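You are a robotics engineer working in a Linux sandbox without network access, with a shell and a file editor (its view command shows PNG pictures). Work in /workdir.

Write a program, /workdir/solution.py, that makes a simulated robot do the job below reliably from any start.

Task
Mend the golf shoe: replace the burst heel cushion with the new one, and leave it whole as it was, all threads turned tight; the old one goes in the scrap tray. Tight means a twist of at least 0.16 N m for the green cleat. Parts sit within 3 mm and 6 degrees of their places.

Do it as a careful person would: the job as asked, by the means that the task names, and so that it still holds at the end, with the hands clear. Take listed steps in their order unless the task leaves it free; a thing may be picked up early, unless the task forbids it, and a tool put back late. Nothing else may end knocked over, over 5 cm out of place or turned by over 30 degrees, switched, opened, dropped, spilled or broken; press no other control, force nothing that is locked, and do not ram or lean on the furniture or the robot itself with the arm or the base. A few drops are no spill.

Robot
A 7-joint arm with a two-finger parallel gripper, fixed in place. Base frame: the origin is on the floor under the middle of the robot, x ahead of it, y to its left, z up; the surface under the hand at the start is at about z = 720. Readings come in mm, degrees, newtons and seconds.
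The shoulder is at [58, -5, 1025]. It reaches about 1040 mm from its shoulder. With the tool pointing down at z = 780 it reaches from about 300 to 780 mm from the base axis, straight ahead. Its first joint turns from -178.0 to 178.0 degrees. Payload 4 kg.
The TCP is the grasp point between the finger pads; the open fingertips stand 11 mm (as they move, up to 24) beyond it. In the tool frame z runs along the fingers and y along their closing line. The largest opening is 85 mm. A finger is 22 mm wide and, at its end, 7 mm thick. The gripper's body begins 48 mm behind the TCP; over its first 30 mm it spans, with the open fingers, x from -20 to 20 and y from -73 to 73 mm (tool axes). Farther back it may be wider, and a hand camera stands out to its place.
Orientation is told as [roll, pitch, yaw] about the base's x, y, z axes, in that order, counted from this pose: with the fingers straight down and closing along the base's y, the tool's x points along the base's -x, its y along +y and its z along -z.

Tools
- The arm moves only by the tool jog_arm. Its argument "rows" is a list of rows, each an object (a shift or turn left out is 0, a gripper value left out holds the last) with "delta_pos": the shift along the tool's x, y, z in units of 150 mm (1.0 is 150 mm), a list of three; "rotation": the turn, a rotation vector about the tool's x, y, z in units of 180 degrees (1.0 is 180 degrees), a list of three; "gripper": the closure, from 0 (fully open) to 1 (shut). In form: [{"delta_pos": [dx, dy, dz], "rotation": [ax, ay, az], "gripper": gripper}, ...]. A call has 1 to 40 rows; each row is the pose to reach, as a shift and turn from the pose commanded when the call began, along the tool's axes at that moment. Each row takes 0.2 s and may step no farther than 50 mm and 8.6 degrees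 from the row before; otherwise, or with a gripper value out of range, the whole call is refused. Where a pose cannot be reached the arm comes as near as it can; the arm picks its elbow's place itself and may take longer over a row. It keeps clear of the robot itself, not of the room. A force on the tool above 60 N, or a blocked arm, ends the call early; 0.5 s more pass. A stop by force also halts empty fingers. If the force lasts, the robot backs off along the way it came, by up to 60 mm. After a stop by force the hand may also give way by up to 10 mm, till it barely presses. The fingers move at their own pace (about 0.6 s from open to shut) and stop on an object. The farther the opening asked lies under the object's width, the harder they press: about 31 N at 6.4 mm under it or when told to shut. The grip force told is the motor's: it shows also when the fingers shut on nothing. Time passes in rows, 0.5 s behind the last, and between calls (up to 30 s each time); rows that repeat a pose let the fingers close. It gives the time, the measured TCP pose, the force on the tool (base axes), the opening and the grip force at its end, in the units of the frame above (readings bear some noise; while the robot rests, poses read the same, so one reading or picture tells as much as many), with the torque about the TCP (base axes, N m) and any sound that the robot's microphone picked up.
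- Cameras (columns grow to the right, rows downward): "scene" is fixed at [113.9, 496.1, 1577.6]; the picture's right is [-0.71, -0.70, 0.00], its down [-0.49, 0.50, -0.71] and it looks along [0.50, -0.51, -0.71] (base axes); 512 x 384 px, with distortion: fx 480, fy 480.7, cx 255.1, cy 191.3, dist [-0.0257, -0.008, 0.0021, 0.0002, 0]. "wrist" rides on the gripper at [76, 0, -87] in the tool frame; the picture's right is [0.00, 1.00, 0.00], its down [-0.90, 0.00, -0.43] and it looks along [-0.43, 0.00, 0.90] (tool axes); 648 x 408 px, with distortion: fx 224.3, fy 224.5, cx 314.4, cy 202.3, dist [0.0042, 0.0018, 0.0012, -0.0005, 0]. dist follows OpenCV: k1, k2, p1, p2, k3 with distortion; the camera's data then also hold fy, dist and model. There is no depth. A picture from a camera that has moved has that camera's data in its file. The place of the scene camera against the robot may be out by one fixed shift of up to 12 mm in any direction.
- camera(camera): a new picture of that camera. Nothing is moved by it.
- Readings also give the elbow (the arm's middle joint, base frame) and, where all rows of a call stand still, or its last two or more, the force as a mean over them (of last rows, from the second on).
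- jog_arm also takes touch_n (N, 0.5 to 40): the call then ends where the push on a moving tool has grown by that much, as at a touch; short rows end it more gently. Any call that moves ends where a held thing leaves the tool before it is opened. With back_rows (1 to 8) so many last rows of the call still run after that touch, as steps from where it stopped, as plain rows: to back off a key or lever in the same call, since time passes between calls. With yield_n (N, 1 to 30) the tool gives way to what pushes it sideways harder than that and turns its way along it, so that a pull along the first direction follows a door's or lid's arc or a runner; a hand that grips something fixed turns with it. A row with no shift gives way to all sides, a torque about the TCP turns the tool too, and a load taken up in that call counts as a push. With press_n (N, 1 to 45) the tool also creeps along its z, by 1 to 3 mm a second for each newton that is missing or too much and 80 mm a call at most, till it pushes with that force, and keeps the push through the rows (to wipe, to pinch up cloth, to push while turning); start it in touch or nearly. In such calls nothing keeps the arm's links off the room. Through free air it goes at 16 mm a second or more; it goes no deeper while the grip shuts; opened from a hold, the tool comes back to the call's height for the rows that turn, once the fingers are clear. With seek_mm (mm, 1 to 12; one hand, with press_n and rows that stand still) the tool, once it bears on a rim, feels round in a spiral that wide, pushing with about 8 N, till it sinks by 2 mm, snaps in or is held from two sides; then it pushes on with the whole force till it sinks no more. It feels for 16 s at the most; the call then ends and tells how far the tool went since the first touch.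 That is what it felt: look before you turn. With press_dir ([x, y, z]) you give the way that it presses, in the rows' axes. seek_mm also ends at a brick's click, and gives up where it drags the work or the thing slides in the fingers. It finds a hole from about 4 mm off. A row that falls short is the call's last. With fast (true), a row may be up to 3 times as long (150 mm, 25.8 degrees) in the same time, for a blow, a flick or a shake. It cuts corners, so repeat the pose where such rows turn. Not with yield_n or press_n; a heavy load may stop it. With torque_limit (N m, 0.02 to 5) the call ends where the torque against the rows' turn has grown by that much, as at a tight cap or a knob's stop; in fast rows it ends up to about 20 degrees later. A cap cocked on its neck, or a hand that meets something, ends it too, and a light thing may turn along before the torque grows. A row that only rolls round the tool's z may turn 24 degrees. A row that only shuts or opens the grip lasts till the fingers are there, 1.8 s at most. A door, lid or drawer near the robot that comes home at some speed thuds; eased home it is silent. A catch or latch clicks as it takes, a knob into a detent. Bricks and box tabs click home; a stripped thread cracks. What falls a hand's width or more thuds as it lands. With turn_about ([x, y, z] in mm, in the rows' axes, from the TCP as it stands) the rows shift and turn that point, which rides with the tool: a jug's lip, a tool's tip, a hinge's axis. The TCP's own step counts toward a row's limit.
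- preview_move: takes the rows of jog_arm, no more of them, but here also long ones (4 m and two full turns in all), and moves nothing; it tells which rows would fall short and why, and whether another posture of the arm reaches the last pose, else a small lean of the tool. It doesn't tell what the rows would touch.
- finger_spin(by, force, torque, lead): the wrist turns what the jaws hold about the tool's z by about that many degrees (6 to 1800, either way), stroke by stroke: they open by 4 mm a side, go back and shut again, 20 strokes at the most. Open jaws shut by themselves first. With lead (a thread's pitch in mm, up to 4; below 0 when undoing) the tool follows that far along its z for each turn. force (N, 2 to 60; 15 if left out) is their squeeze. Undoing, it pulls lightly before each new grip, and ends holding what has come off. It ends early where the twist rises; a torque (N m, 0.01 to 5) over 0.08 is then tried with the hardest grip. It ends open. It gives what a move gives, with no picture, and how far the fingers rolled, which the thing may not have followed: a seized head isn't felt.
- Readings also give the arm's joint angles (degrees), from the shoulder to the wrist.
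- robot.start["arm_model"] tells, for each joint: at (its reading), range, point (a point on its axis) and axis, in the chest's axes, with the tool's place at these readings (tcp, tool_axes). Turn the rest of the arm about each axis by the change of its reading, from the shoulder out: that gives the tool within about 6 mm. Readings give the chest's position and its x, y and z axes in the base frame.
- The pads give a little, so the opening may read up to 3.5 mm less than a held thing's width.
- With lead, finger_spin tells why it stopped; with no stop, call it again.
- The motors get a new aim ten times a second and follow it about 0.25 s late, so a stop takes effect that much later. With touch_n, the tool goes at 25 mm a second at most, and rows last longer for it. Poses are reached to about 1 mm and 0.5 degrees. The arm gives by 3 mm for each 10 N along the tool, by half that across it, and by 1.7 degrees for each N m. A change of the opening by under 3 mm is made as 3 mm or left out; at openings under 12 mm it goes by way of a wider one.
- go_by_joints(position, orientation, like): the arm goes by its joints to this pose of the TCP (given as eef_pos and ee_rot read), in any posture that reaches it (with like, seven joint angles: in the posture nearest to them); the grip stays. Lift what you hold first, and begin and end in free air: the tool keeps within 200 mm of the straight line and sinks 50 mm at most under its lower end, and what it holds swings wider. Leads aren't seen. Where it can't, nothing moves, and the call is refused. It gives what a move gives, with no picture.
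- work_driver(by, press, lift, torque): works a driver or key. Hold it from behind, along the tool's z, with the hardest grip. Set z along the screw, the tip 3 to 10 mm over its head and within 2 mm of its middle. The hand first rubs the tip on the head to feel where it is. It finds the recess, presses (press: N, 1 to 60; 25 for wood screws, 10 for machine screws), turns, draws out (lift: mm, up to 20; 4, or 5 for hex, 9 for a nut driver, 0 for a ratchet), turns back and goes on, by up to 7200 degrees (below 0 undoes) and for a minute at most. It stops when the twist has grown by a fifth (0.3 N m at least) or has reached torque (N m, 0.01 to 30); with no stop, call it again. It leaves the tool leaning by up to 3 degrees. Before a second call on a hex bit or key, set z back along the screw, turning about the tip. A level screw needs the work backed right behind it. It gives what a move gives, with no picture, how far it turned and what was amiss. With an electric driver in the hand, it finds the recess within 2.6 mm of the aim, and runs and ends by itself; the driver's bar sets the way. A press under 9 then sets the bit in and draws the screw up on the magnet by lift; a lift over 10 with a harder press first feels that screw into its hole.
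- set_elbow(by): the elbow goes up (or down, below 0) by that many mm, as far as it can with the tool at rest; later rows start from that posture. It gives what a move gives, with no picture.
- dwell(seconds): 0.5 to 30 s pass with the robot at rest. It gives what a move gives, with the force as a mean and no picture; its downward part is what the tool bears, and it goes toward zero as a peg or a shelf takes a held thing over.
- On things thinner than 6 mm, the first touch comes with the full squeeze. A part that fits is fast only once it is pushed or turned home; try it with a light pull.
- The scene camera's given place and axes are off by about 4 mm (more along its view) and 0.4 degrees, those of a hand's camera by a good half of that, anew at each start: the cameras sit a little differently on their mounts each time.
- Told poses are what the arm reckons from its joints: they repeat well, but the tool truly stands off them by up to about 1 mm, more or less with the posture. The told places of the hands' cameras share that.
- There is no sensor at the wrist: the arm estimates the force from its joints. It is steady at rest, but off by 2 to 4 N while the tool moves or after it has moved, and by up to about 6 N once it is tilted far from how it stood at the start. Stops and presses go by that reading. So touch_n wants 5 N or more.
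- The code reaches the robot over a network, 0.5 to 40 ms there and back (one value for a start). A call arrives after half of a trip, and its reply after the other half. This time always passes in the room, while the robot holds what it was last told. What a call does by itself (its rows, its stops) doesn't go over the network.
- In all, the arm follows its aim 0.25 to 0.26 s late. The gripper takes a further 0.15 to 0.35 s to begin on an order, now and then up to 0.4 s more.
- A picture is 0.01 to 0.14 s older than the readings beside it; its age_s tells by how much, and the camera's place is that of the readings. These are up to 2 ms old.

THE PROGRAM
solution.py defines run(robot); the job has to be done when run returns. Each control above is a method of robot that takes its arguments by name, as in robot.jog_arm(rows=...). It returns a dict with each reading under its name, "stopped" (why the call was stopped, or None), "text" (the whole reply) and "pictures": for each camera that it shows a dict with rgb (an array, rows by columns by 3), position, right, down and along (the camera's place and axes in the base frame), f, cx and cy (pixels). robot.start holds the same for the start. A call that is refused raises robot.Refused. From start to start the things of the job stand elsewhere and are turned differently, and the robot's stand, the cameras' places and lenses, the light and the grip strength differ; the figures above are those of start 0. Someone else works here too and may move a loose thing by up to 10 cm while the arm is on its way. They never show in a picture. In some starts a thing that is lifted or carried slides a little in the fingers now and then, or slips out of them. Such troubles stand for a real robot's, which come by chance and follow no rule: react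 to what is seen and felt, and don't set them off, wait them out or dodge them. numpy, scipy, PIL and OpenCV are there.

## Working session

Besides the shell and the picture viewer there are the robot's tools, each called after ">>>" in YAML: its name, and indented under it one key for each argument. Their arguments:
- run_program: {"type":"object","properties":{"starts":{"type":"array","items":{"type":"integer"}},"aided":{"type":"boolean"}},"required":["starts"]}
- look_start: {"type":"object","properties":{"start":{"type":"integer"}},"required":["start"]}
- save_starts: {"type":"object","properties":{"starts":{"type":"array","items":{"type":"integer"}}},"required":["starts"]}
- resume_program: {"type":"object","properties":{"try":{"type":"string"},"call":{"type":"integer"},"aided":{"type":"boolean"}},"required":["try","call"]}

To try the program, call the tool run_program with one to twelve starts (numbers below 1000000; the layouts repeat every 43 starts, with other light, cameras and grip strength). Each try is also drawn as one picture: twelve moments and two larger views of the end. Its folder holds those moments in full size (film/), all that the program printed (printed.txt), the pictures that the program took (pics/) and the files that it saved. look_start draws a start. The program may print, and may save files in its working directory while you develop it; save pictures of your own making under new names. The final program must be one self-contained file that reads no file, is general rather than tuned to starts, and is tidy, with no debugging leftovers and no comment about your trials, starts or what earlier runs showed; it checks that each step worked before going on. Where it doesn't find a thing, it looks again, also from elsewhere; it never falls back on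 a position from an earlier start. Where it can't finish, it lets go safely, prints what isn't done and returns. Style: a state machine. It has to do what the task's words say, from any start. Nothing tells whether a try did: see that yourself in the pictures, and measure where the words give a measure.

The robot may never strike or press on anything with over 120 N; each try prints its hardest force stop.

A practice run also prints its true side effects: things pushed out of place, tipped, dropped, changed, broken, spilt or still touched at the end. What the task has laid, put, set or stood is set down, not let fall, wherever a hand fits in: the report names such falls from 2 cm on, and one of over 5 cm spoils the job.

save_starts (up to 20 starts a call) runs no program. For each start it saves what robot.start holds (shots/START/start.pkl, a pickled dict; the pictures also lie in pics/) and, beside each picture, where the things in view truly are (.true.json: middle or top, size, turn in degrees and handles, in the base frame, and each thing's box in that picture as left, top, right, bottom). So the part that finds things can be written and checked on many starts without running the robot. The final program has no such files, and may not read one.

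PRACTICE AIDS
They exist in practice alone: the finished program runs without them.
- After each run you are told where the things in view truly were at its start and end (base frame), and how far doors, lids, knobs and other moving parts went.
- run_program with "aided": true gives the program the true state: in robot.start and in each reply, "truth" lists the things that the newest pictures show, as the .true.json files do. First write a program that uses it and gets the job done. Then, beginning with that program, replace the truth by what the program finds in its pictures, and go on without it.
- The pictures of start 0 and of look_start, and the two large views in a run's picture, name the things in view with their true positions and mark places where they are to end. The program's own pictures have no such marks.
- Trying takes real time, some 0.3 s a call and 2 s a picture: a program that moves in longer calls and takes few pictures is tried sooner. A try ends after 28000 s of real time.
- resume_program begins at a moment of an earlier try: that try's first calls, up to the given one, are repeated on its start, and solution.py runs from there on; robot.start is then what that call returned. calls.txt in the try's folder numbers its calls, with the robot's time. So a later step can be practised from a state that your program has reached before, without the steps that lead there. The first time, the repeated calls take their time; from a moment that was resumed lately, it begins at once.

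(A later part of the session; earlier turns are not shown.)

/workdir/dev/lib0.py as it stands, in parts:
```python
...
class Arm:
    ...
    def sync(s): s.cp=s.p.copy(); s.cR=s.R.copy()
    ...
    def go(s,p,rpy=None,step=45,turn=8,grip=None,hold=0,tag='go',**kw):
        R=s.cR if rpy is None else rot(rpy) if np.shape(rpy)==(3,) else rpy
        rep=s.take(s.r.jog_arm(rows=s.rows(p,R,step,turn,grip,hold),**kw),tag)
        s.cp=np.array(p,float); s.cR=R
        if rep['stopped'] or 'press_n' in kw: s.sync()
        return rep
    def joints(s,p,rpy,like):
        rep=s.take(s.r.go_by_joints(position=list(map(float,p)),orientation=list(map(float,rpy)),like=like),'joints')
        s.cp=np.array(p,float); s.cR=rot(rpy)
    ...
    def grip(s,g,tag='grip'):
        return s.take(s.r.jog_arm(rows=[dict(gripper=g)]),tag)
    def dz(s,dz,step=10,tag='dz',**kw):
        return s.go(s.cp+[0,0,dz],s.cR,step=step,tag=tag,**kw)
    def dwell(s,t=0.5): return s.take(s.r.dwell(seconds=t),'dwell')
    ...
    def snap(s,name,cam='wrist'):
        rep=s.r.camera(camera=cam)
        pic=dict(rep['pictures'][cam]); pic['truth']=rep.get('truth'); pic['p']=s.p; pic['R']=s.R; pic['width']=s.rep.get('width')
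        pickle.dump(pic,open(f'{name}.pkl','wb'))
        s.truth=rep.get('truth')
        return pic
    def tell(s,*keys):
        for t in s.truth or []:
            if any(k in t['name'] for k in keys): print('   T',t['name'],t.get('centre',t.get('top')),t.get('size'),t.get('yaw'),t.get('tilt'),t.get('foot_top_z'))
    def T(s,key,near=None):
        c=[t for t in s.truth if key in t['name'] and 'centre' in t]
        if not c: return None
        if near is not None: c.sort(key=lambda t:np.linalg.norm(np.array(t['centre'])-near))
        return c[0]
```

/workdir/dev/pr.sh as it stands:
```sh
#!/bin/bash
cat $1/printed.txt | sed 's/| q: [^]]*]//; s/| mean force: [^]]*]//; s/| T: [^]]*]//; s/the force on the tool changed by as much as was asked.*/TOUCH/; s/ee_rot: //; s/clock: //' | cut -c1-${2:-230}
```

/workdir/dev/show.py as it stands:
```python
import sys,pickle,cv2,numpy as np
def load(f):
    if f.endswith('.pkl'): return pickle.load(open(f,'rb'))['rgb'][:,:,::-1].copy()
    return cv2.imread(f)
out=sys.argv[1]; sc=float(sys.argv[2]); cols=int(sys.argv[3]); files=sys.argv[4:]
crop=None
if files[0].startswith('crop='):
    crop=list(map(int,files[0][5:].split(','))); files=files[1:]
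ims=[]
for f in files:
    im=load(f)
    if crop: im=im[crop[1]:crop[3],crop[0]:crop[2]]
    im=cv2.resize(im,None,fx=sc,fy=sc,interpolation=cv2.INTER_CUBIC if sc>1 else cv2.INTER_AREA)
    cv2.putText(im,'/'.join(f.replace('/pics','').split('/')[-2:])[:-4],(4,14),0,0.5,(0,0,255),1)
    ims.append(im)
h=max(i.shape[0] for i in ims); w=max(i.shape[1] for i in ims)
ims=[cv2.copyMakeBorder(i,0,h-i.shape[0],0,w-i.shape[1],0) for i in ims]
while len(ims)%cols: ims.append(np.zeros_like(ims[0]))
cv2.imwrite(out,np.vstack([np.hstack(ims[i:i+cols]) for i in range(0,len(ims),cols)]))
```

>>> resume_program:
  try: "runs/008_start0"
  call: 117
  aided: true

```text
start 0: the program ran to its end; ended at 438 s after 123 calls; force stops 0; side effects: golf wedge is still touched; golf shank is still touched; golf tread is still touched; picture: runs/009_start0/film.png
truly, at the start (base frame, mm): new cushion middle [642.0, -120.0, 738.0], turned -132.0 degrees; orange heel wedge middle [634.0, 116.0, 868.0], turned -90.0 degrees; grey shank plate middle [634.0, 94.0, 881.0], turned -90.0 degrees; black heel tread middle [634.0, 116.0, 882.0], turned -90.0 degrees; green cleat middle [612.0, 0.0, 882.0], turned -90.0 degrees; green cleat middle [650.0, 0.0, 882.0], turned -90.0 degrees; green cleat middle [631.0, -42.0, 882.0], turned -90.0 degrees; green cleat middle [633.0, 146.0, 892.0], turned -90.0 degrees; green cleat middle [633.0, 84.0, 892.0], turned -90.0 degrees; scrap tray top [658.0, 350.0, 734.0], turned -90.0 degrees
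truly, at the end (base frame, mm): new cushion middle [634.0, 113.0, 867.0], turned 90.0 degrees; orange heel wedge middle [634.0, 116.0, 906.0], turned -89.0 degrees; grey shank plate middle [635.0, 95.0, 919.0], turned -89.0 degrees; black heel tread middle [634.0, 116.0, 920.0], turned -88.0 degrees; green cleat middle [612.0, 0.0, 882.0], turned -90.0 degrees; green cleat middle [650.0, 0.0, 882.0], turned -90.0 degrees; green cleat middle [631.0, -42.0, 882.0], turned -90.0 degrees; green cleat middle [520.0, 279.0, 736.0], turned 90.0 degrees; green cleat middle [520.0, 221.0, 736.0], turned 90.0 degrees; burst heel cushion middle [646.0, 339.0, 742.0], turned -90.0 degrees; scrap tray top [654.0, 350.0, 734.0], turned -90.0 degrees; golf shoe middle [633.0, 51.0, 813.0], turned -90.0 degrees; golf shoe board middle [598.0, 50.0, 725.0], turned -90.0 degrees; scrap tray middle [654.0, 350.0, 742.0], turned -90.0 degrees; leaflet middle [871.0, -225.0, 853.0], turned -91.0 degrees
, -90.6] | stopped in row 5: the force on the tool changed by as much as was asked; the commanded pose now lies on the row's line, as far along as the tool got
   T orange heel wedge [635.0, 119.0, 902.0] [93.0, 58.0, 14.0] -88.0 0 [895.0, 909.0]
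offset -2 0
[dz 301] clock: 425.1 | p: [631.3, 115.6, 919.9] | ee_rot: [0.3, -0.2, 90.1] | F: [0.1, 0.2, -0.5] | T: [-0.03, -0.19, -0.13] | width: 57.6 | gf: 29.9 | q: [21.9, 43.9, 21.8, 66.6, -15.9, 72.7, -90.7] | stopped in row 5: the force on the tool changed by as much as was asked; the commanded pose now lies on the row's line, as far along as the tool got
   T orange heel wedge [631.0, 121.0, 902.0] [93.0, 58.0, 14.0] -88.0 0 [895.0, 909.0]
offset 0 2
[dz 312] clock: 428.0 | p: [632.3, 117.2, 919.8] | ee_rot: [0.3, -0.2, 90.1] | F: [-0.5, -0.6, 0.3] | T: [0.16, -0.25, -0.12] | width: 57.6 | gf: 30.6 | q: [21.9, 44.0, 21.8, 66.2, -15.9, 72.8, -90.9] | stopped in row 5: the force on the tool changed by as much as was asked; the commanded pose now lies on the row's line, as far along as the tool got
   T orange heel wedge [633.0, 122.0, 902.0] [93.0, 58.0, 14.0] -88.0 0 [895.0, 909.0]
offset 0 -2
[dz 322] clock: 430.9 | p: [633.2, 112.9, 919.9] | ee_rot: [0.3, -0.2, 90.1] | F: [0.0, -1.5, -0.4] | T: [0.19, -0.29, 0.09] | width: 57.6 | gf: 30.6 | q: [21.5, 44.0, 21.8, 66.2, -15.9, 72.8, -90.4] | stopped in row 5: the force on the tool changed by as much as was asked; the commanded pose now lies on the row's line, as far along as the tool got
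   T orange heel wedge [633.0, 118.0, 902.0] [93.0, 58.0, 14.0] -88.0 0 [895.0, 909.0]
offset 0 3
[dz 332] clock: 433.8 | p: [632.8, 118.0, 920.0] | ee_rot: [0.3, -0.2, 90.1] | F: [0.1, -1.7, 0.5] | T: [0.33, -0.32, -0.03] | width: 57.6 | gf: 30.2 | q: [21.9, 44.1, 21.8, 66.1, -15.9, 72.9, -91.0] | stopped in row 5: the force on the tool changed by as much as was asked; the commanded pose now lies on the row's line, as far along as the tool got
   T orange heel wedge [633.0, 123.0, 902.0] [93.0, 58.0, 14.0] -88.0 0 [895.0, 909.0]
offset 0 -3
[dz 343] clock: 436.8 | p: [633.8, 111.5, 918.7] | ee_rot: [0.2, -0.2, 89.9] | F: [-1.3, -0.7, -1.6] | T: [-0.07, -0.41, -0.06] | width: 57.6 | gf: 30.0 | q: [21.4, 44.0, 21.8, 66.5, -16.0, 72.4, -90.4] | stopped in row 5: the force on the tool changed by as much as was asked; the commanded pose now lies on the row's line, as far along as the tool got
   T orange heel wedge [634.0, 116.0, 901.0] [93.0, 58.0, 14.0] -89.0 0 [894.0, 908.0]
```

```bash
cd /workdir; R=$(ls -d runs/* | tail -1); dev/pr.sh $R; tail -1 $R/calls.txt;  python3 dev/show.py pics/v.png 1.0 3 $R/f1.pkl $R/f2.pkl $R/f4.pkl $R/f7.pkl $R/f9.pkl $R/g0.pkl $R/g1.pkl $R/g4.pkl $R/g5.pkl
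```

```text
[go 66] 326.9 | p: [632.7, 115.1, 914.8] | [0.2, 0.1, 90.0] | F: [0.5, -0.4, -0.5]  | width: 50.4 | gf: 0.2 
[go 70] 328.5 | p: [632.7, 115.0, 886.1] | [0.2, 0.1, 90.0] | F: [0.0, -1.5, -2.4]  | width: 50.4 | gf: 0.0 
[grip 74] 330.1 | p: [632.7, 114.9, 886.5] | [0.2, 0.1, 90.0] | F: [-0.5, -1.2, -1.9]   | width: 32.8 | gf: 30.7 
   T new cushion [642.0, -120.0, 738.0] [36.0, 34.0, 16.0] -132.0 0 [730.0, 746.0]
   T burst heel cushion [632.0, 115.0, 864.0] [36.0, 34.0, 16.0] -90.0 0 [856.0, 872.0]
[dz 78] 331.8 | p: [632.3, 114.9, 898.2] | [0.1, 0.1, 90.0] | F: [0.2, -0.5, -1.2]  | width: 32.8 | gf: 30.2 
[dz 80] 332.9 | p: [632.1, 114.6, 943.4] | [0.1, 0.1, 90.0] | F: [-0.3, -1.2, -0.2]  | width: 32.8 | gf: 30.5 
   T new cushion [642.0, -120.0, 738.0] [36.0, 34.0, 16.0] -132.0 0 [730.0, 747.0]
   T burst heel cushion [632.0, 114.0, 921.0] [36.0, 34.0, 16.0] -90.0 0 [913.0, 929.0]
[go 85] 335.4 | p: [650.3, 339.3, 939.7] | [0.1, 0.1, 90.0] | F: [0.6, -1.3, -1.1]  | width: 32.8 | gf: 30.8 
[go 89] 337.2 | p: [649.8, 339.6, 785.7] | [0.1, 0.1, 90.1] | F: [-1.3, -0.7, -0.2]  | width: 32.8 | gf: 30.1 
[dz 92] 339.4 | p: [650.2, 339.5, 765.0] | [0.2, 0.1, 90.1] | F: [0.8, -0.3, 1.6]  | width: 32.8 | gf: 29.9  | stopped in row 8: TOUCH
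[grip 98] 341.3 | p: [650.2, 339.5, 765.0] | [0.2, 0.1, 90.1] | F: [0.1, -0.4, 1.5]   | width: 48.4 | gf: 0.1 
   T new cushion [642.0, -120.0, 738.0] [36.0, 34.0, 16.0] -132.0 0 [730.0, 747.0]
   T burst heel cushion [647.0, 339.0, 742.0] [36.0, 34.0, 16.0] -90.0 0 [734.0, 750.0]
[dz 101] 342.4 | p: [649.3, 339.5, 814.1] | [0.1, 0.1, 90.0] | F: [-0.3, -0.6, -0.6]  | width: 48.4 | gf: 0.1 
[go 103] 343.8 | p: [598.2, 300.2, 979.3] | [0.1, 0.0, 90.1] | F: [-0.4, -1.0, -0.4]  | width: 48.4 | gf: 0.0 
[go 105] 346.5 | p: [598.3, -149.7, 979.6] | [-0.3, -0.2, 138.0] | F: [-0.4, -0.3, -0.5]  | width: 48.4 | gf: 0.1 
   T new cushion [642.0, -120.0, 738.0] [36.0, 34.0, 16.0] -132.0 0 [730.0, 747.0]
   T burst heel cushion [646.0, 339.0, 742.0] [36.0, 34.0, 16.0] -90.0 0 [734.0, 750.0]
[go 109] 349.4 | p: [640.2, -120.2, 959.1] | [0.0, -0.1, -131.9] | F: [0.1, 0.5, 0.7]  | width: 48.4 | gf: 0.1 
[go 110] 350.7 | p: [640.2, -120.4, 800.2] | [0.1, 0.0, -132.1] | F: [1.5, -0.9, 0.2]  | width: 48.4 | gf: 0.0 
   T new cushion [642.0, -120.0, 738.0] [36.0, 34.0, 16.0] -132.0 0 [730.0, 747.0]
[go 112] 352.0 | p: [640.3, -120.5, 760.2] | [0.0, -0.1, -132.1] | F: [0.2, -1.0, -0.3]  | width: 48.4 | gf: 0.0 
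[grip 114] 353.1 | p: [639.6, -119.6, 760.3] | [0.1, 0.0, -132.1] | F: [-0.2, -1.1, 0.5]   | width: 32.8 | gf: 31.3 
[dz 118] 355.0 | p: [639.7, -120.0, 960.5] | [0.0, 0.0, -132.1] | F: [0.1, -1.2, -1.7]  | width: 32.8 | gf: 30.8 
   T new cushion [641.0, -119.0, 938.0] [36.0, 34.0, 16.0] -132.0 2 [929.0, 947.0]
[go 124] 359.1 | p: [631.1, 115.5, 959.5] | [-0.2, 0.2, 89.9] | F: [0.6, -0.7, -0.5]  | width: 32.8 | gf: 30.9 
[go 125] 360.3 | p: [631.5, 115.1, 899.1] | [-0.2, 0.1, 90.0] | F: [-0.1, -1.1, -1.1]  | width: 32.8 | gf: 31.2 
   T new cushion [631.0, 113.0, 877.0] [36.0, 34.0, 16.0] 90.0 3 [868.0, 886.0]
offset 0 0
[dz 132] 362.9 | p: [631.6, 116.0, 889.4] | [-0.1, 0.1, 90.0] | F: [-1.6, 0.0, 0.0]  | width: 32.8 | gf: 30.6  | stopped in row 6: TOUCH
   T new cushion [632.0, 114.0, 867.0] [36.0, 34.0, 16.0] 90.0 3 [858.0, 876.0]
offset 1.5 0
[dz 139] 366.1 | p: [634.4, 114.3, 890.8] | [-0.1, 0.1, 90.0] | F: [-1.5, 1.1, 1.3]  | width: 32.8 | gf: 30.9  | stopped in row 6: TOUCH
   T new cushion [634.0, 113.0, 869.0] [36.0, 34.0, 16.0] 90.0 3 [860.0, 878.0]
offset -1.5 0
[dz 147] 369.7 | p: [631.6, 116.0, 889.3] | [-0.3, 0.0, 90.0] | F: [1.5, 0.5, -0.5]  | width: 32.8 | gf: 31.2  | stopped in row 6: TOUCH
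   T new cushion [632.0, 114.0, 867.0] [36.0, 34.0, 16.0] 90.0 3 [858.0, 876.0]
offset 0 1.5
[dz 155] 373.2 | p: [631.8, 116.3, 886.9] | [-0.1, 0.1, 90.0] | F: [0.7, -0.8, -0.1]  | width: 32.8 | gf: 30.8  | stopped in row 6: TOUCH
   T new cushion [632.0, 115.0, 865.0] [36.0, 34.0, 16.0] 90.0 3 [856.0, 874.0]
offset 0 -1.5
[dz 164] 376.8 | p: [633.1, 113.0, 891.3] | [-0.2, 0.1, 90.0] | F: [0.8, -0.3, 0.0]  | width: 32.8 | gf: 30.9  | stopped in row 6: TOUCH
   T new cushion [633.0, 111.0, 869.0] [36.0, 34.0, 16.0] 90.0 3 [860.0, 878.0]
offset 2.5 0
[dz 170] 380.0 | p: [635.0, 114.7, 890.6] | [-0.1, 0.1, 90.0] | F: [-0.1, -1.3, -1.9]  | width: 32.8 | gf: 30.4  | stopped in row 6: TOUCH
   T new cushion [635.0, 113.0, 868.0] [36.0, 34.0, 16.0] 90.0 3 [859.0, 877.0]
offset 0 2.5
[dz 178] 383.4 | p: [633.3, 117.3, 886.9] | [-0.2, -0.1, 90.0] | F: [-0.1, -1.3, 3.8]  | width: 32.8 | gf: 30.7 
   T new cushion [633.0, 116.0, 865.0] [36.0, 34.0, 16.0] 90.0 2 [856.0, 874.0]
offset 0 0
[dz 187] 387.1 | p: [632.9, 116.1, 889.3] | [-0.1, 0.1, 90.0] | F: [-0.5, -1.5, -0.4]  | width: 32.8 | gf: 30.1  | stopped in row 6: TOUCH
   T new cushion [633.0, 114.0, 867.0] [36.0, 34.0, 16.0] 90.0 3 [858.0, 876.0]
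[dz 194] 390.5 | p: [632.7, 114.5, 890.9] | [-0.2, 0.1, 90.0] | F: [0.9, 0.1, -0.8]  | width: 32.8 | gf: 30.7  | stopped in row 6: TOUCH
[grip 198] 391.6 | p: [633.3, 113.7, 890.8] | [-0.1, 0.1, 90.0] | F: [1.2, -0.1, -0.8]   | width: 50.4 | gf: 0.2 
[dz 199] 392.9 | p: [633.1, 113.6, 926.1] | [-0.2, 0.1, 90.0] | F: [1.3, -0.9, -1.0]  | width: 50.4 | gf: 0.1 
   T new cushion [634.0, 113.0, 867.0] [36.0, 34.0, 16.0] 90.0 10 [856.0, 878.0]
[go 201] 393.6 | p: [633.1, 114.4, 960.5] | [-0.2, 0.1, 90.0] | F: [0.7, -0.3, 0.2]  | width: 50.4 | gf: 0.1 
[go 203] 395.5 | p: [507.3, 122.4, 960.7] | [-0.1, 0.1, 89.9] | F: [0.3, -1.1, -0.4]  | width: 72.4 | gf: 0.0 
[go 204] 397.1 | p: [506.8, 122.5, 799.9] | [0.0, 0.0, 87.7] | F: [0.5, -2.1, -1.8]  | width: 72.4 | gf: 0.1 
   T orange heel wedge [506.0, 127.0, 737.0] [93.0, 58.0, 14.0] -90.0 0 [730.0, 744.0]
   T grey shank plate [506.0, 106.0, 750.0] [136.0, 58.0, 12.0] -90.0 0 [744.0, 756.0]
   T black heel tread [506.0, 128.0, 751.0] [93.0, 58.0, 8.0] -90.0 0 [747.0, 755.0]
[go 207] 398.6 | p: [505.9, 122.5, 755.3] | [0.1, 0.0, 87.7] | F: [0.5, -1.2, -1.1]  | width: 72.4 | gf: 0.0 
[grip 211] 400.2 | p: [505.6, 122.4, 755.6] | [0.0, 0.0, 87.7] | F: [-0.1, -1.1, -1.2]   | width: 57.6 | gf: 30.3 
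[dz 222] 402.9 | p: [506.0, 122.6, 945.0] | [0.0, 0.0, 87.7] | F: [-0.2, -0.9, -1.7]  | width: 57.6 | gf: 30.3 
   T orange heel wedge [506.0, 128.0, 927.0] [93.0, 58.0, 14.0] -91.0 0 [920.0, 934.0]
   T grey shank plate [506.0, 106.0, 940.0] [136.0, 58.0, 12.0] -91.0 0 [934.0, 946.0]
   T black heel tread [506.0, 128.0, 941.0] [93.0, 58.0, 8.0] -91.0 0 [937.0, 945.0]
[go 227] 404.0 | p: [633.6, 114.0, 943.7] | [0.5, -0.2, 90.1] | F: [0.8, -1.1, -2.4]  | width: 57.6 | gf: 30.5 
[go 230] 404.9 | p: [633.7, 113.6, 925.0] | [0.3, -0.2, 90.1] | F: [-0.1, -2.6, -0.6]  | width: 57.6 | gf: 29.9 
   T orange heel wedge [634.0, 119.0, 907.0] [93.0, 58.0, 14.0] -88.0 0 [900.0, 914.0]
   T grey shank plate [635.0, 97.0, 920.0] [136.0, 58.0, 12.0] -88.0 0 [914.0, 926.0]
   T black heel tread [634.0, 119.0, 921.0] [93.0, 58.0, 8.0] -88.0 0 [917.0, 925.0]
offset 0 0
[dz 238] 407.2 | p: [633.8, 113.8, 919.9] | [0.4, -0.2, 90.1] | F: [-0.2, -1.5, -0.7]  | width: 57.6 | gf: 30.5  | stopped in row 5: TOUCH
   T orange heel wedge [634.0, 119.0, 902.0] [93.0, 58.0, 14.0] -88.0 0 [895.0, 909.0]
offset 1 0
[dz 250] 410.2 | p: [633.8, 115.6, 919.9] | [0.4, -0.2, 90.1] | F: [0.3, -1.5, 0.1]  | width: 57.6 | gf: 30.4  | stopped in row 6: TOUCH
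   T orange heel wedge [634.0, 120.0, 902.0] [93.0, 58.0, 14.0] -88.0 0 [895.0, 909.0]
offset -1 0
[dz 261] 413.2 | p: [632.7, 114.5, 920.0] | [0.4, -0.2, 90.1] | F: [-0.3, -0.8, 0.7]  | width: 57.6 | gf: 30.2  | stopped in row 5: TOUCH
   T orange heel wedge [633.0, 119.0, 902.0] [93.0, 58.0, 14.0] -88.0 0 [895.0, 909.0]
offset 0 1
[dz 272] 416.3 | p: [632.8, 116.2, 919.9] | [0.3, -0.2, 90.1] | F: [-0.1, -0.7, -0.2]  | width: 57.6 | gf: 30.4  | stopped in row 6: TOUCH
   T orange heel wedge [633.0, 121.0, 902.0] [93.0, 58.0, 14.0] -88.0 0 [895.0, 909.0]
offset 0 -1
[dz 281] 419.2 | p: [633.2, 113.9, 919.9] | [0.3, -0.2, 90.1] | F: [-1.4, 0.5, 0.4]  | width: 57.6 | gf: 30.4  | stopped in row 5: TOUCH
   T orange heel wedge [633.0, 119.0, 902.0] [93.0, 58.0, 14.0] -88.0 0 [895.0, 909.0]
offset 2 0
[dz 291] 422.1 | p: [635.5, 114.5, 919.9] | [0.3, -0.2, 90.1] | F: [-0.1, 0.2, 0.4]  | width: 57.6 | gf: 30.6  | stopped in row 5: TOUCH
   T orange heel wedge [635.0, 119.0, 902.0] [93.0, 58.0, 14.0] -88.0 0 [895.0, 909.0]
offset -2 0
[dz 301] 425.1 | p: [631.3, 115.6, 919.9] | [0.3, -0.2, 90.1] | F: [0.1, 0.2, -0.5]  | width: 57.6 | gf: 29.9  | stopped in row 5: TOUCH
   T orange heel wedge [631.0, 121.0, 902.0] [93.0, 58.0, 14.0] -88.0 0 [895.0, 909.0]
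offset 0 2
[dz 312] 428.0 | p: [632.3, 117.2, 919.8] | [0.3, -0.2, 90.1] | F: [-0.5, -0.6, 0.3]  | width: 57.6 | gf: 30.6  | stopped in row 5: TOUCH
   T orange heel wedge [633.0, 122.0, 902.0] [93.0, 58.0, 14.0] -88.0 0 [895.0, 909.0]
offset 0 -2
[dz 322] 430.9 | p: [633.2, 112.9, 919.9] | [0.3, -0.2, 90.1] | F: [0.0, -1.5, -0.4]  | width: 57.6 | gf: 30.6  | stopped in row 5: TOUCH
   T orange heel wedge [633.0, 118.0, 902.0] [93.0, 58.0, 14.0] -88.0 0 [895.0, 909.0]
offset 0 3
[dz 332] 433.8 | p: [632.8, 118.0, 920.0] | [0.3, -0.2, 90.1] | F: [0.1, -1.7, 0.5]  | width: 57.6 | gf: 30.2  | stopped in row 5: TOUCH
   T orange heel wedge [633.0, 123.0, 902.0] [93.0, 58.0, 14.0] -88.0 0 [895.0, 909.0]
offset 0 -3
[dz 343] 436.8 | p: [633.8, 111.5, 918.7] | [0.2, -0.2, 89.9] | F: [-1.3, -0.7, -1.6]  | width: 57.6 | gf: 30.0  | stopped in row 5: TOUCH
   T orange heel wedge [634.0, 116.0, 901.0] [93.0, 58.0, 14.0] -89.0 0 [894.0, 908.0]
240 437.8 s jog_arm
```

View /workdir/pics/v.png

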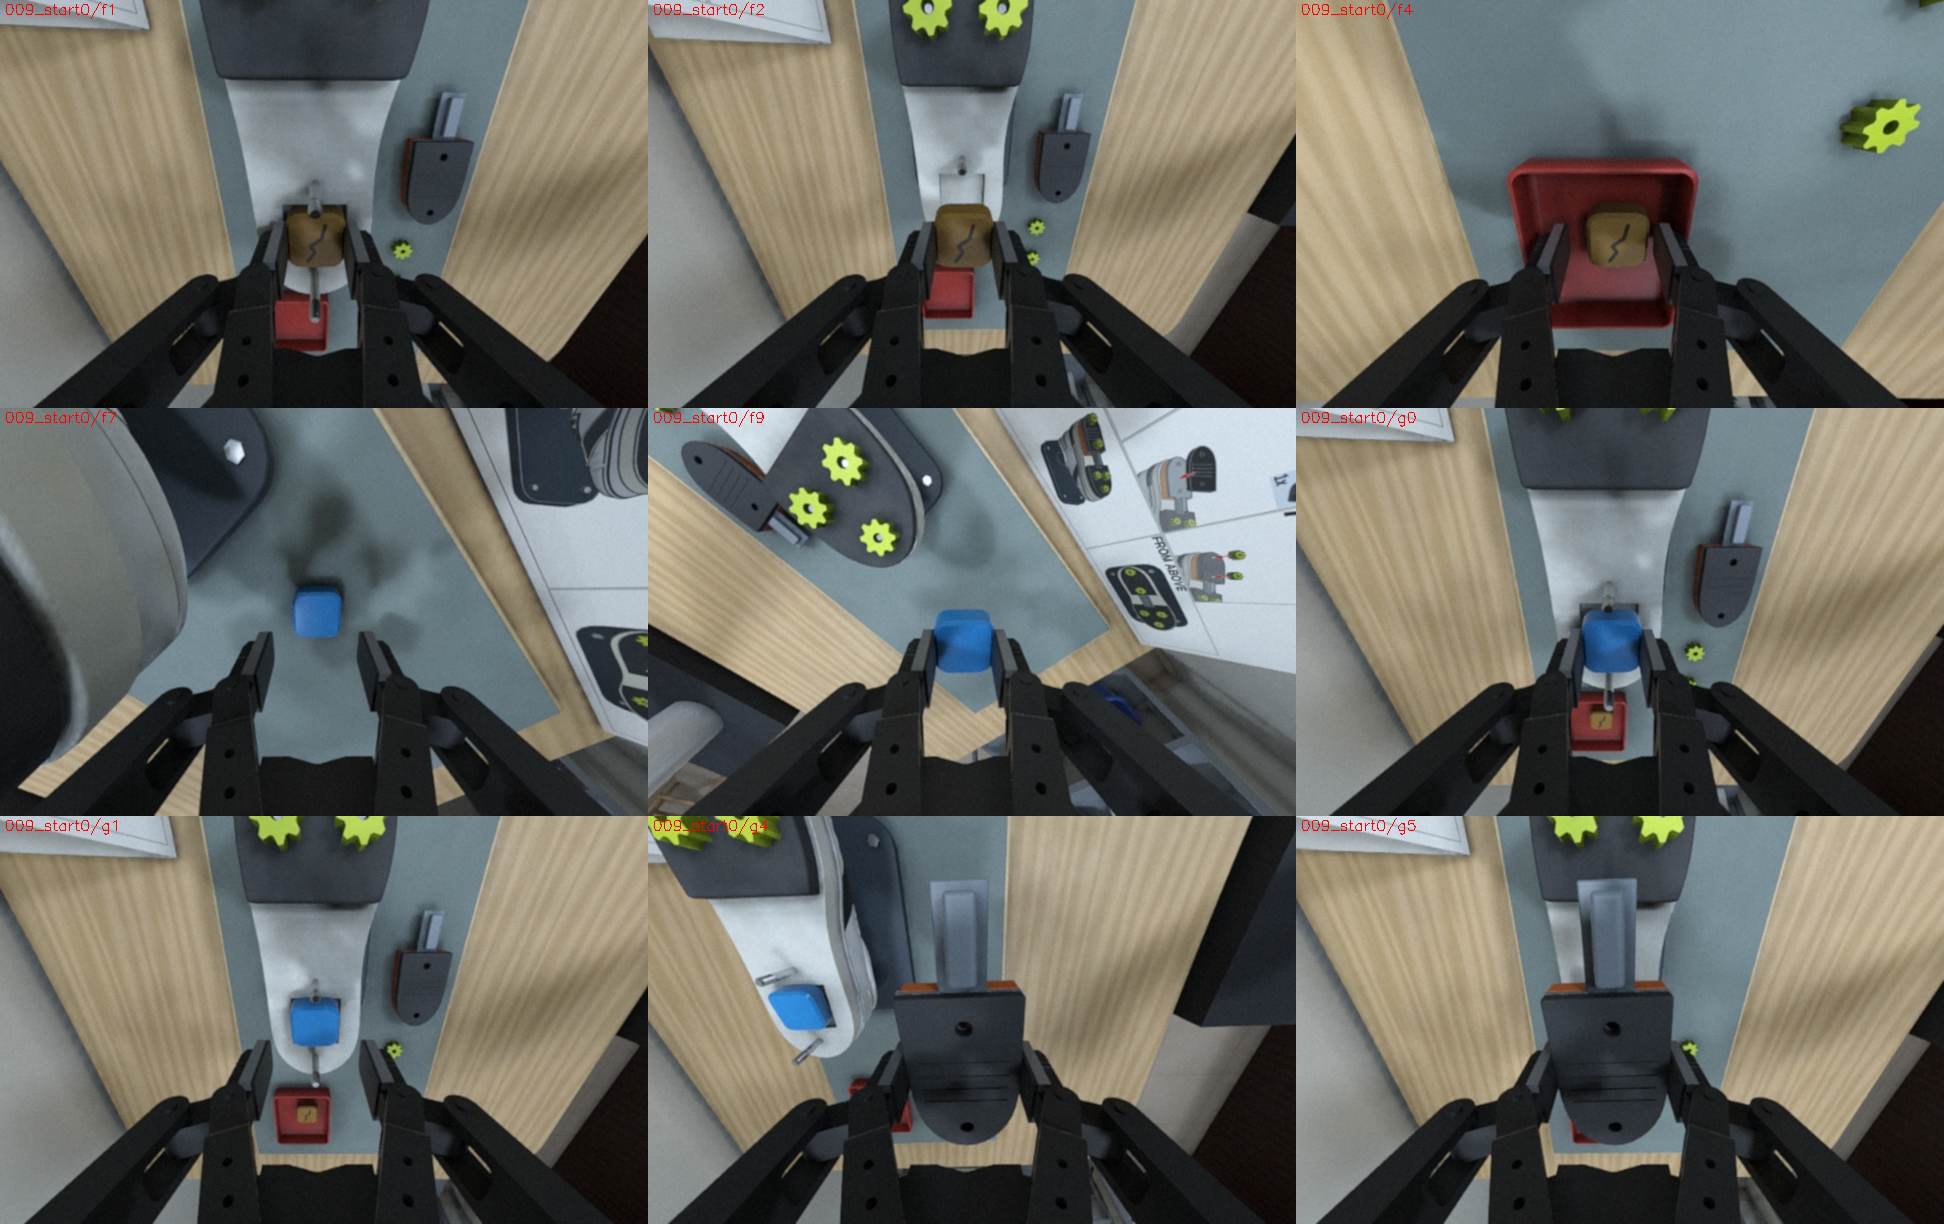

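```bash
cd /workdir; cat > dev/geo.py <<'E'
import pickle,cv2,numpy as np
from scipy.spatial.transform import Rotation as Rot
np.set_printoptions(precision=2,suppress=True,linewidth=200)
def load(f): return pickle.load(open(f,'rb'))
def cam(p,corr=np.zeros(6)):
    A=np.array([p['right'],p['down'],p['along']]).T
    U,_,V=np.linalg.svd(A); A=U@V
    return p['position']+A@corr[:3], A@Rot.from_rotvec(corr[3:],degrees=True).as_matrix()
def proj(p,P,corr=np.zeros(6)):
    c,A=cam(p,corr); q=(np.asarray(P,float)-c)@A
    x=q[...,0]/q[...,2]; y=q[...,1]/q[...,2]; r=x*x+y*y; k1,k2,p1,p2,k3=p['dist']
    s=1+k1*r+k2*r*r+k3*r**3
    return np.stack([p['f']*(x*s+2*p1*x*y+p2*(r+2*x*x))+p['cx'],p['fy']*(y*s+p1*(r+2*y*y)+2*p2*x*y)+p['cy']],-1)
def ortho(p,cx,cy,z,hw,hh,res,corr=np.zeros(6),grid=None):
    xs=np.arange(-hw,hw+1e-6,res); ys=np.arange(hh,-hh-1e-6,-res)
    X,Y=np.meshgrid(xs+cx,ys+cy); uv=proj(p,np.dstack([X,Y,np.full_like(X,z)]),corr).astype(np.float32)
    return cv2.remap(p['rgb'],uv[...,0],uv[...,1],cv2.INTER_CUBIC)
E
cat > dev/t1.py <<'E'
import sys; sys.path.insert(0,'dev')
from geo import *
ims=[]
for f,c in [('runs/005_start0/b3.pkl',(633,84,898)),('runs/005_start0/b2.pkl',(633,84,898)),('runs/009_start0/f9.pkl',(631,-42,888)),('runs/008_start0/e0.pkl',(650,0,888)),('runs/005_start0/b3.pkl',(633,146,898)),('runs/007_start0/d2.pkl',(520,221,742))]:
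    p=load(f); ims.append(ortho(p,*c,20,20,0.1)[:,:,::-1])
cv2.imwrite('pics/v.png',np.vstack([np.hstack(ims[:3]),np.hstack(ims[3:])]))
import glob
for s in range(8):
    d=load(f'shots/{s}/start.pkl'); p=d['pictures']['wrist']
    R=Rot.from_euler('xyz',d['ee_rot'],degrees=True).as_matrix()@np.diag([-1,1,-1.])
    print(R.T@(p['position']-d['eef_pos']),R.T@p['along'],p['f'],p['fy'],p['cx'],p['cy'],p['dist']*100,d['joint angles'])
E
python3 dev/t1.py
```

```text
[ 74.2  -0.1 -87.3] [-0.43  0.    0.9 ] 224.3 224.5 314.4 202.3 [ 0.42  0.18  0.12 -0.05  0.  ] [-20.8, 13.4, 22.9, 75.6, -5.2, 92.0, -137.1]
[ 76.    -1.57 -87.5 ] [-0.43  0.    0.9 ] 224.3 224.5 314.4 202.3 [ 0.42  0.18  0.12 -0.05  0.  ] [-34.0, 3.0, 20.7, 79.9, -1.1, 97.2, -125.3]
[ 74.35   0.85 -87.93] [-0.43  0.    0.9 ] 224.3 224.5 314.4 202.3 [ 0.42  0.18  0.12 -0.05  0.  ] [-24.2, 26.2, 26.2, 66.0, -11.4, 90.3, -132.0]
[ 77.3   0.4 -87.6] [-0.43  0.    0.9 ] 224.3 224.5 314.4 202.3 [ 0.42  0.18  0.12 -0.05  0.  ] [115.1, -23.5, 72.9, 88.2, 22.6, 98.4, 139.8]
[ 77.4   0.9 -87.5] [-0.43 -0.    0.9 ] 224.3 224.5 314.4 202.3 [ 0.42  0.18  0.12 -0.05  0.  ] [56.8, 15.4, -0.5, 80.4, 0.1, 84.2, 122.6]
[ 75.75  -1.75 -87.46] [-0.43 -0.    0.9 ] 224.3 224.5 314.4 202.3 [ 0.42  0.18  0.12 -0.05  0.  ] [109.9, -27.7, 69.5, 86.2, 26.5, 102.9, 143.5]
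[ 76.25  -1.9  -87.33] [-0.43 -0.    0.9 ] 224.3 224.5 314.4 202.3 [ 0.42  0.18  0.12 -0.05  0.  ] [27.4, 13.4, -10.0, 75.9, 2.4, 90.8, 142.9]
[ 76.3   1.1 -87.5] [-0.43 -0.    0.9 ] 224.3 224.5 314.4 202.3 [ 0.42  0.18  0.12 -0.05  0.  ] [116.6, -17.7, 76.6, 87.0, 17.3, 96.9, 141.6]
```

View /workdir/pics/v.png

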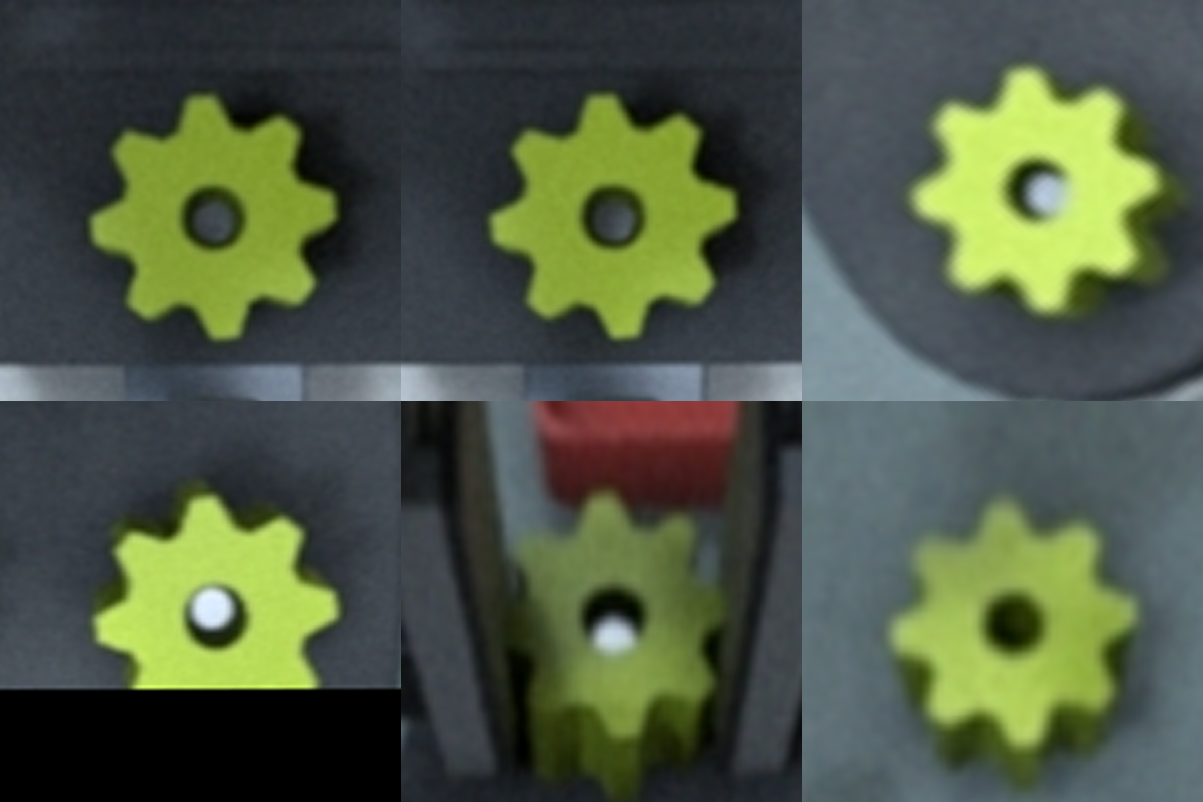

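```bash
cd /workdir; cat > dev/t2.py <<'E'
import sys,glob; sys.path.insert(0,'dev')
from geo import *
from scipy.optimize import least_squares
from scipy.ndimage import map_coordinates
def poly(V,step):
    P=[];N=[]
    for a,b in zip(V,np.roll(V,-1,0)):
        L=np.linalg.norm(b-a); n=max(1,round(L/step)); t=(np.arange(n)+.5)/n
        P+=list(a+(b-a)*t[:,None]); d=(b-a)/L; N+=[[d[1],-d[0]]]*n
    return np.array(P),np.array(N)
def gear(tip=12.2,tw=1.5,root=8.6,rw=2.9):
    V=[]
    for k in range(8):
        c,s=np.cos(k*np.pi/4),np.sin(k*np.pi/4)
        for x,y in((root,-rw),(tip,-tw),(tip,tw),(root,rw)): V.append((c*x-s*y,s*x+c*y))
    P,N=poly(np.array(V),1.3)
    a=np.arange(16)*np.pi/8; C=np.c_[np.cos(a),np.sin(a)]
    return np.r_[P,3*C],np.r_[N,-C]
GP,GN=gear()
def fit(p,c,corr,ret=False):
    F=p['rgb'].astype(np.float32); F=cv2.GaussianBlur(F[...,1]-F[...,2]*0.8,(0,0),0.6)
    def pts(x,d=0):
        R=np.array([[np.cos(x[2]),-np.sin(x[2])],[np.sin(x[2]),np.cos(x[2])]])
        Q=(GP+GN*(d+x[3]))@R.T+x[:2]; return proj(p,np.c_[Q,np.full(len(Q),c[2])],corr)
    uv=proj(p,np.array(c),corr)
    if not(20<uv[0]<628 and 25<uv[1]<300): return None
    samp=lambda uv: map_coordinates(F,[uv[...,1],uv[...,0]],order=1,mode='nearest')
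    best=max(((np.mean(samp(pts(x,-.7))-samp(pts(x,.7))),tuple(x)) for dx in np.arange(-3,3.1,1) for dy in np.arange(-3,3.1,1) for a in np.arange(0,45,7.5) for x in [np.array([c[0]+dx,c[1]+dy,np.radians(a),0])]))
    x=np.array(best[1]); ds=np.arange(-1.5,1.51,.1)
    for it in range(4):
        prof=np.array([samp(pts(x,d)) for d in ds]); g=-(prof[2:]-prof[:-2]); g=np.maximum(g,0)**3
        w=g.sum(0); off=(g*ds[1:-1,None]).sum(0)/(w+1e-9); w=np.minimum(w/np.median(w),1)**.33
        R=np.array([[np.cos(x[2]),-np.sin(x[2])],[np.sin(x[2]),np.cos(x[2])]])
        J=np.c_[GN@R.T,GP[:,0]*GN[:,1]-GP[:,1]*GN[:,0],np.ones(len(GP))]
        ww=w/(1+(off/.3)**2)
        x+=np.linalg.lstsq(J*ww[:,None]**.5,off*ww**.5,rcond=None)[0]
    if ret: return off
    return x,best[0],np.median(abs(off))
if __name__=='__main__':
    C=np.array([[633,146,898],[633,84,898],[612,0,888],[650,0,888],[631,-42,888.]])
    obs=[];pics=[]
    for f in sorted(glob.glob('runs/00[4-9]*/*.pkl')):
        p=load(f)
        if p['rgb'].shape[1]!=648 or '/h' in f or 'tmp' in f or f[-6:-4] in('a7','a8'): continue
        for i,c in enumerate(C):
            if i<2 and not('004' in f or ('005' in f and f[-6:-4] not in('b4','b5','b6'))): continue
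            r=fit(p,c,np.zeros(6))
            if r and r[1]>25 and r[2]<0.2:
                obs.append((f,p,i,proj(p,np.r_[r[0][:2],c[2]]))); print(f,i,r[0][:2]-c[:2],round(np.degrees(r[0][2])%45,1),round(r[0][3],2),round(r[1]),round(r[2],2))
    def res(z):
        return np.concatenate([proj(p,z[6:].reshape(5,3)[i],z[:6])-uv for f,p,i,uv in obs]+[z[:3]/10,z[3:6]/1])
    s=least_squares(res,np.r_[np.zeros(6),C.ravel()],loss='soft_l1',f_scale=.4)
    print(s.x[:6]); print(s.x[6:].reshape(5,3)); r=res(s.x)[:-6].reshape(-1,2); print('rms',r.std(0))
    p=load('shots/0/start.pkl'); c,A=cam(p['pictures']['wrist'],s.x[:6]); R=np.diag([-1,1,-1.]); print(R.T@(c-p['eef_pos']),(R.T@A).T*100)
    pickle.dump(s.x,open('dev/cal0.pkl','wb'))
E
python3 dev/t2.py
```

```text
runs/004_start0/a1.pkl 0 [-0.47  0.73] 5.8 0.03 39 0.12
runs/004_start0/a1.pkl 1 [-0.22  0.62] 5.7 0.09 44 0.1
runs/004_start0/a1.pkl 2 [-0.27  0.89] 5.9 0.06 50 0.1
runs/004_start0/a1.pkl 3 [-0.4   0.95] 5.9 0.13 43 0.11
runs/004_start0/a1.pkl 4 [-0.21  1.08] 6.0 0.02 46 0.14
runs/004_start0/a2.pkl 0 [-0.36  0.59] 5.6 -0.04 32 0.14
runs/004_start0/a2.pkl 1 [-0.13  0.44] 5.7 -0.02 45 0.09
runs/004_start0/a2.pkl 2 [-0.27  0.73] 5.8 -0.01 61 0.1
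runs/004_start0/a2.pkl 3 [-0.34  0.75] 5.8 0.07 53 0.11
runs/004_start0/a2.pkl 4 [-0.19  0.82] 5.9 -0.05 57 0.12
runs/004_start0/a3.pkl 0 [ 1.29 -1.89] 5.8 0.01 28 0.11
runs/004_start0/a3.pkl 1 [ 1.36 -1.88] 5.9 0.04 50 0.11
runs/004_start0/a4.pkl 0 [ 1.01 -1.14] 5.9 0.07 36 0.1
runs/004_start0/a4.pkl 1 [ 1.07 -1.44] 5.7 0.02 53 0.08
runs/004_start0/a5.pkl 0 [-0.2   1.03] 5.9 0.07 50 0.11
runs/004_start0/a5.pkl 1 [-0.01  1.02] 5.8 0.09 47 0.09
runs/004_start0/a5.pkl 2 [-0.02  1.4 ] 5.9 0.11 44 0.12
runs/004_start0/a5.pkl 4 [-0.02  1.68] 6.2 0.07 38 0.17
runs/004_start0/a6.pkl 0 [-0.27  1.32] 5.9 0.06 51 0.12
runs/004_start0/a6.pkl 1 [-0.05  1.31] 5.8 0.08 47 0.14
runs/004_start0/a6.pkl 2 [0.04 1.7 ] 5.9 0.14 46 0.16
runs/004_start0/a6.pkl 4 [0.03 1.94] 5.9 0.1 39 0.18
runs/005_start0/b1.pkl 0 [ 0.86 -1.79] 5.7 -0.07 36 0.12
runs/005_start0/b1.pkl 1 [ 1.02 -1.65] 5.9 -0.03 64 0.1
runs/005_start0/b2.pkl 0 [ 1.07 -1.52] 5.8 -0.07 37 0.1
runs/005_start0/b2.pkl 1 [ 1.19 -1.66] 5.8 -0.05 75 0.08
runs/005_start0/b3.pkl 1 [ 1.31 -1.78] 5.7 -0.04 73 0.07
runs/005_start0/b6.pkl 2 [-0.15  0.39] 5.8 -0.11 73 0.07
runs/005_start0/b6.pkl 3 [-0.35  0.43] 5.9 -0.08 63 0.09
runs/005_start0/closed.pkl 1 [ 1.09 -1.96] 5.8 0.02 47 0.11
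runs/005_start0/w24.pkl 0 [ 1.04 -1.7 ] 6.1 0.04 34 0.09
runs/005_start0/w24.pkl 1 [ 1.04 -1.86] 5.8 -0.01 55 0.1
runs/005_start0/w40.pkl 0 [ 1.31 -1.65] 5.8 0.09 32 0.13
runs/005_start0/w40.pkl 1 [ 1.33 -1.8 ] 5.6 0.07 52 0.11
runs/006_start0/c0.pkl 2 [-0.11 -0.  ] 5.8 -0.04 66 0.09
runs/006_start0/c0.pkl 3 [-0.26  0.04] 6.0 0.02 56 0.11
runs/006_start0/c0.pkl 4 [-0.07  0.15] 5.7 -0.09 62 0.11
runs/006_start0/c6.pkl 2 [ 1.62 -1.77] 5.7 -0.11 81 0.06
runs/006_start0/c6.pkl 3 [ 1.33 -1.66] 5.7 -0.12 78 0.08
runs/006_start0/c7.pkl 2 [-0.31  0.27] 5.7 -0.08 56 0.1
runs/006_start0/c7.pkl 3 [-0.42  0.34] 5.8 -0.02 49 0.1
runs/006_start0/c7.pkl 4 [-0.26  0.42] 5.7 -0.07 57 0.13
runs/007_start0/d0.pkl 2 [-0.32  0.47] 5.7 -0.04 55 0.1
runs/007_start0/d0.pkl 3 [-0.41  0.53] 5.8 -0.02 46 0.11
runs/007_start0/d0.pkl 4 [-0.27  0.61] 5.8 -0.06 56 0.13
runs/007_start0/d1.pkl 2 [ 1.72 -1.8 ] 5.8 -0.02 60 0.09
runs/007_start0/d1.pkl 3 [ 1.47 -1.64] 5.8 -0.07 58 0.12
runs/008_start0/e9.pkl 2 [4.37 0.17] 6.0 0.02 33 0.15
runs/008_start0/e9.pkl 3 [4.22 0.29] 5.8 -0.04 39 0.13
runs/008_start0/e9.pkl 4 [4.43 0.52] 5.8 -0.07 34 0.16
runs/009_start0/f6.pkl 2 [ 2.65 -2.09] 5.8 0.25 31 0.16
runs/009_start0/f6.pkl 3 [ 2.54 -1.97] 5.9 0.22 34 0.15
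runs/009_start0/f6.pkl 4 [ 2.62 -1.99] 5.5 0.19 34 0.11
runs/009_start0/f9.pkl 2 [3.32 0.72] 5.7 -0.04 62 0.12
runs/009_start0/f9.pkl 3 [3.12 0.74] 5.7 -0.08 66 0.11
runs/009_start0/f9.pkl 4 [3.43 1.05] 5.8 -0.02 60 0.11
[-0.36  1.94  0.03 -0.02 -0.    0.1 ]
[[634.47 146.2  898.84]
 [634.5   84.09 898.8 ]
 [613.69  -0.05 888.09]
 [651.71  -0.02 888.15]
 [632.7  -42.08 888.16]]
rms [0.19 0.18]
[ 72.44  -0.46 -88.11] [[ -0.13 100.    -0.06]
 [-90.24  -0.14 -43.08]
 [-43.08  -0.    90.24]]
```

```bash
cd /workdir; cat > dev/t3.py <<'E'
import sys,glob; sys.path.insert(0,'dev')
from geo import *
for f in ['005_start0/b2','005_start0/b4','005_start0/b6','006_start0/c6','006_start0/c7','007_start0/d2','008_start0/e9','008_start0/e8','009_start0/f9','009_start0/f6','009_start0/f4','009_start0/f7']:
    p=load(f'runs/{f}.pkl'); R=p['R']
    print(f,p['p'],Rot.from_matrix(R@np.diag([-1,1,-1.])).as_euler('xyz',degrees=True),R.T@(p['position']-p['p']),R.T@p['along']*100,R.T@p['right']*100,p['age_s'])
E
python3 dev/t3.py
```

```text
005_start0/b2 [633.4 145.6 912.4] [-0.2  0.  90. ] [ 75.7   -1.6  -87.29] [-43.11   0.13  90.23] [  0.04 100.    -0.14] 0.04
005_start0/b4 [633.  145.4 913.2] [ -0.3  -0.1 -89.8] [ 75.64   2.11 -87.74] [-43.03  -0.09  90.27] [  0.03 100.     0.11] 0.025
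005_start0/b6 [633.  146.4 919.6] [-0.6 -0.1 19.3] [ 74.14  -0.96 -87.22] [-42.98   0.11  90.29] [  0.01 100.    -0.11] 0.037
006_start0/c6 [632.5  84.8 912.3] [ 0.1 -0.2 90.2] [ 76.    -1.88 -87.47] [-43.03   0.1   90.27] [  0.1  100.    -0.07] 0.056
006_start0/c7 [632.8  84.1 915.7] [-0.2 -0.2 10.2] [ 74.09  -0.43 -87.36] [-43.01  -0.02  90.28] [  0.03 100.     0.03] 0.042
007_start0/d2 [519.3 220.  798.6] [ 0.  -0.1 90.2] [ 75.75  -1.74 -87.63] [-42.96   0.05  90.3 ] [  0.09 100.    -0.02] 0.046
008_start0/e9 [632.3 116.3 930. ] [  0.   0. 180.] [ 77.5  -0.  -87.5] [-43.14   0.05  90.22] [  0.   100.    -0.05] 0.033
008_start0/e8 [632.9 116.6 924.8] [-0.1  0.2 90. ] [ 75.91  -1.55 -87.63] [-42.99   0.04  90.29] [  0.1 100.   -0. ] 0.05
009_start0/f9 [ 639.7 -120.   960.5] [   0.     0.  -132.1] [ 76.55   1.19 -87.6 ] [-43.11   0.07  90.23] [  0.12 100.    -0.02] 0.047
009_start0/f6 [ 598.3 -149.7  979.6] [ -0.3  -0.2 138. ] [ 76.91  -1.08 -87.46] [-43.14   0.09  90.22] [  0.15 100.    -0.03] 0.044
009_start0/f4 [650.2 339.5 765. ] [ 0.2  0.1 90.1] [ 75.76  -1.26 -87.47] [-43.07  -0.03  90.26] [ -0.01 100.     0.02] 0.033
009_start0/f7 [ 640.2 -120.4  800.2] [   0.1    0.  -132.1] [ 76.97   1.36 -87.4 ] [-43.14  -0.08  90.22] [  0.1  100.     0.13] 0.035
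```

```bash
cd /workdir; cat > dev/e1.py <<'E'
def run(robot):
    a=Arm(robot); a.truth=robot.start['truth']
    w=a.T('wedge'); c=np.array(w['centre']); sy=w['yaw']; yaw=sy+180
    az=math.degrees(math.atan2(c[1],c[0]-60))
    a.tell('new')
    a.joints([c[0]-100,c[1]*0.8,1060],[0,0,yaw],[az,30,0,70,0,80,yaw-az-180]); a.snap('o1'); a.tell('new')
    u=np.array([math.cos(math.radians(sy)),math.sin(math.radians(sy)),0]); v=np.array([-u[1],u[0],0])
    a.go(c+u*30+[0,0,100],hold=1,tag=None); a.snap('k1')
    a.go(c+u*60+[0,0,80],[0,0,yaw+90],hold=1,tag=None); a.snap('k2')
    a.go(c+u*90+[0,0,80],[0,0,yaw+180],hold=1,tag=None); a.snap('k3'); a.sync()
    q=c+u*260; q[2]=1000
    a.go(q-v*40,[0,0,yaw+90],tag=None); a.snap('k4'); a.tell('new')
    for i in range(5):
        t=a.T('new')
        if t is None: return
        x,y,z=t['centre']; g=(t['yaw']-yaw-0)%180+yaw
        a.go([x,y,940],[0,0,g],grip=1-50/85,tag=None); a.sync(); a.go([x,y,800],tag=None); a.snap(f'n{i}'); a.tell('new')
        x,y,z=a.T('new')['centre']
        a.go([x,y,800],tag=None); a.go([x,y,760.5],step=15,tag=None); a.grip(1.0)
        ok=True
        P=c+u*(240+20*(i%2))-v*(100-20*(i%2))
        for k,(p,st) in enumerate([([x,y,800],10),([x,y,950],30),([*(c-v*30)[:2],950],40),([P[0],P[1],950],40),([P[0],P[1],775],30)]):
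            a.go(p,step=st,tag=f'c{k}')
            if a.rep['gripper_force']<10 or a.rep['width']<25:
                ok=False; print('SLIP'); a.snap(f'slip{i}'); a.tell('new'); a.dwell(1); a.dwell(1); a.snap(f'slipb{i}'); a.tell('new'); break
        if ok:
            a.snap(f'held{i}'); a.tell('new')
            a.dz(-20,step=4,touch_n=6,tag=None)
        a.grip(1-50/85,tag=None); a.go([a.p[0],a.p[1],950],tag=None); a.snap(f'after{i}')
        if not ok: a.tell('new')
E
cat dev/lib0.py dev/e1.py > solution.py
```

```text
(no output)
```

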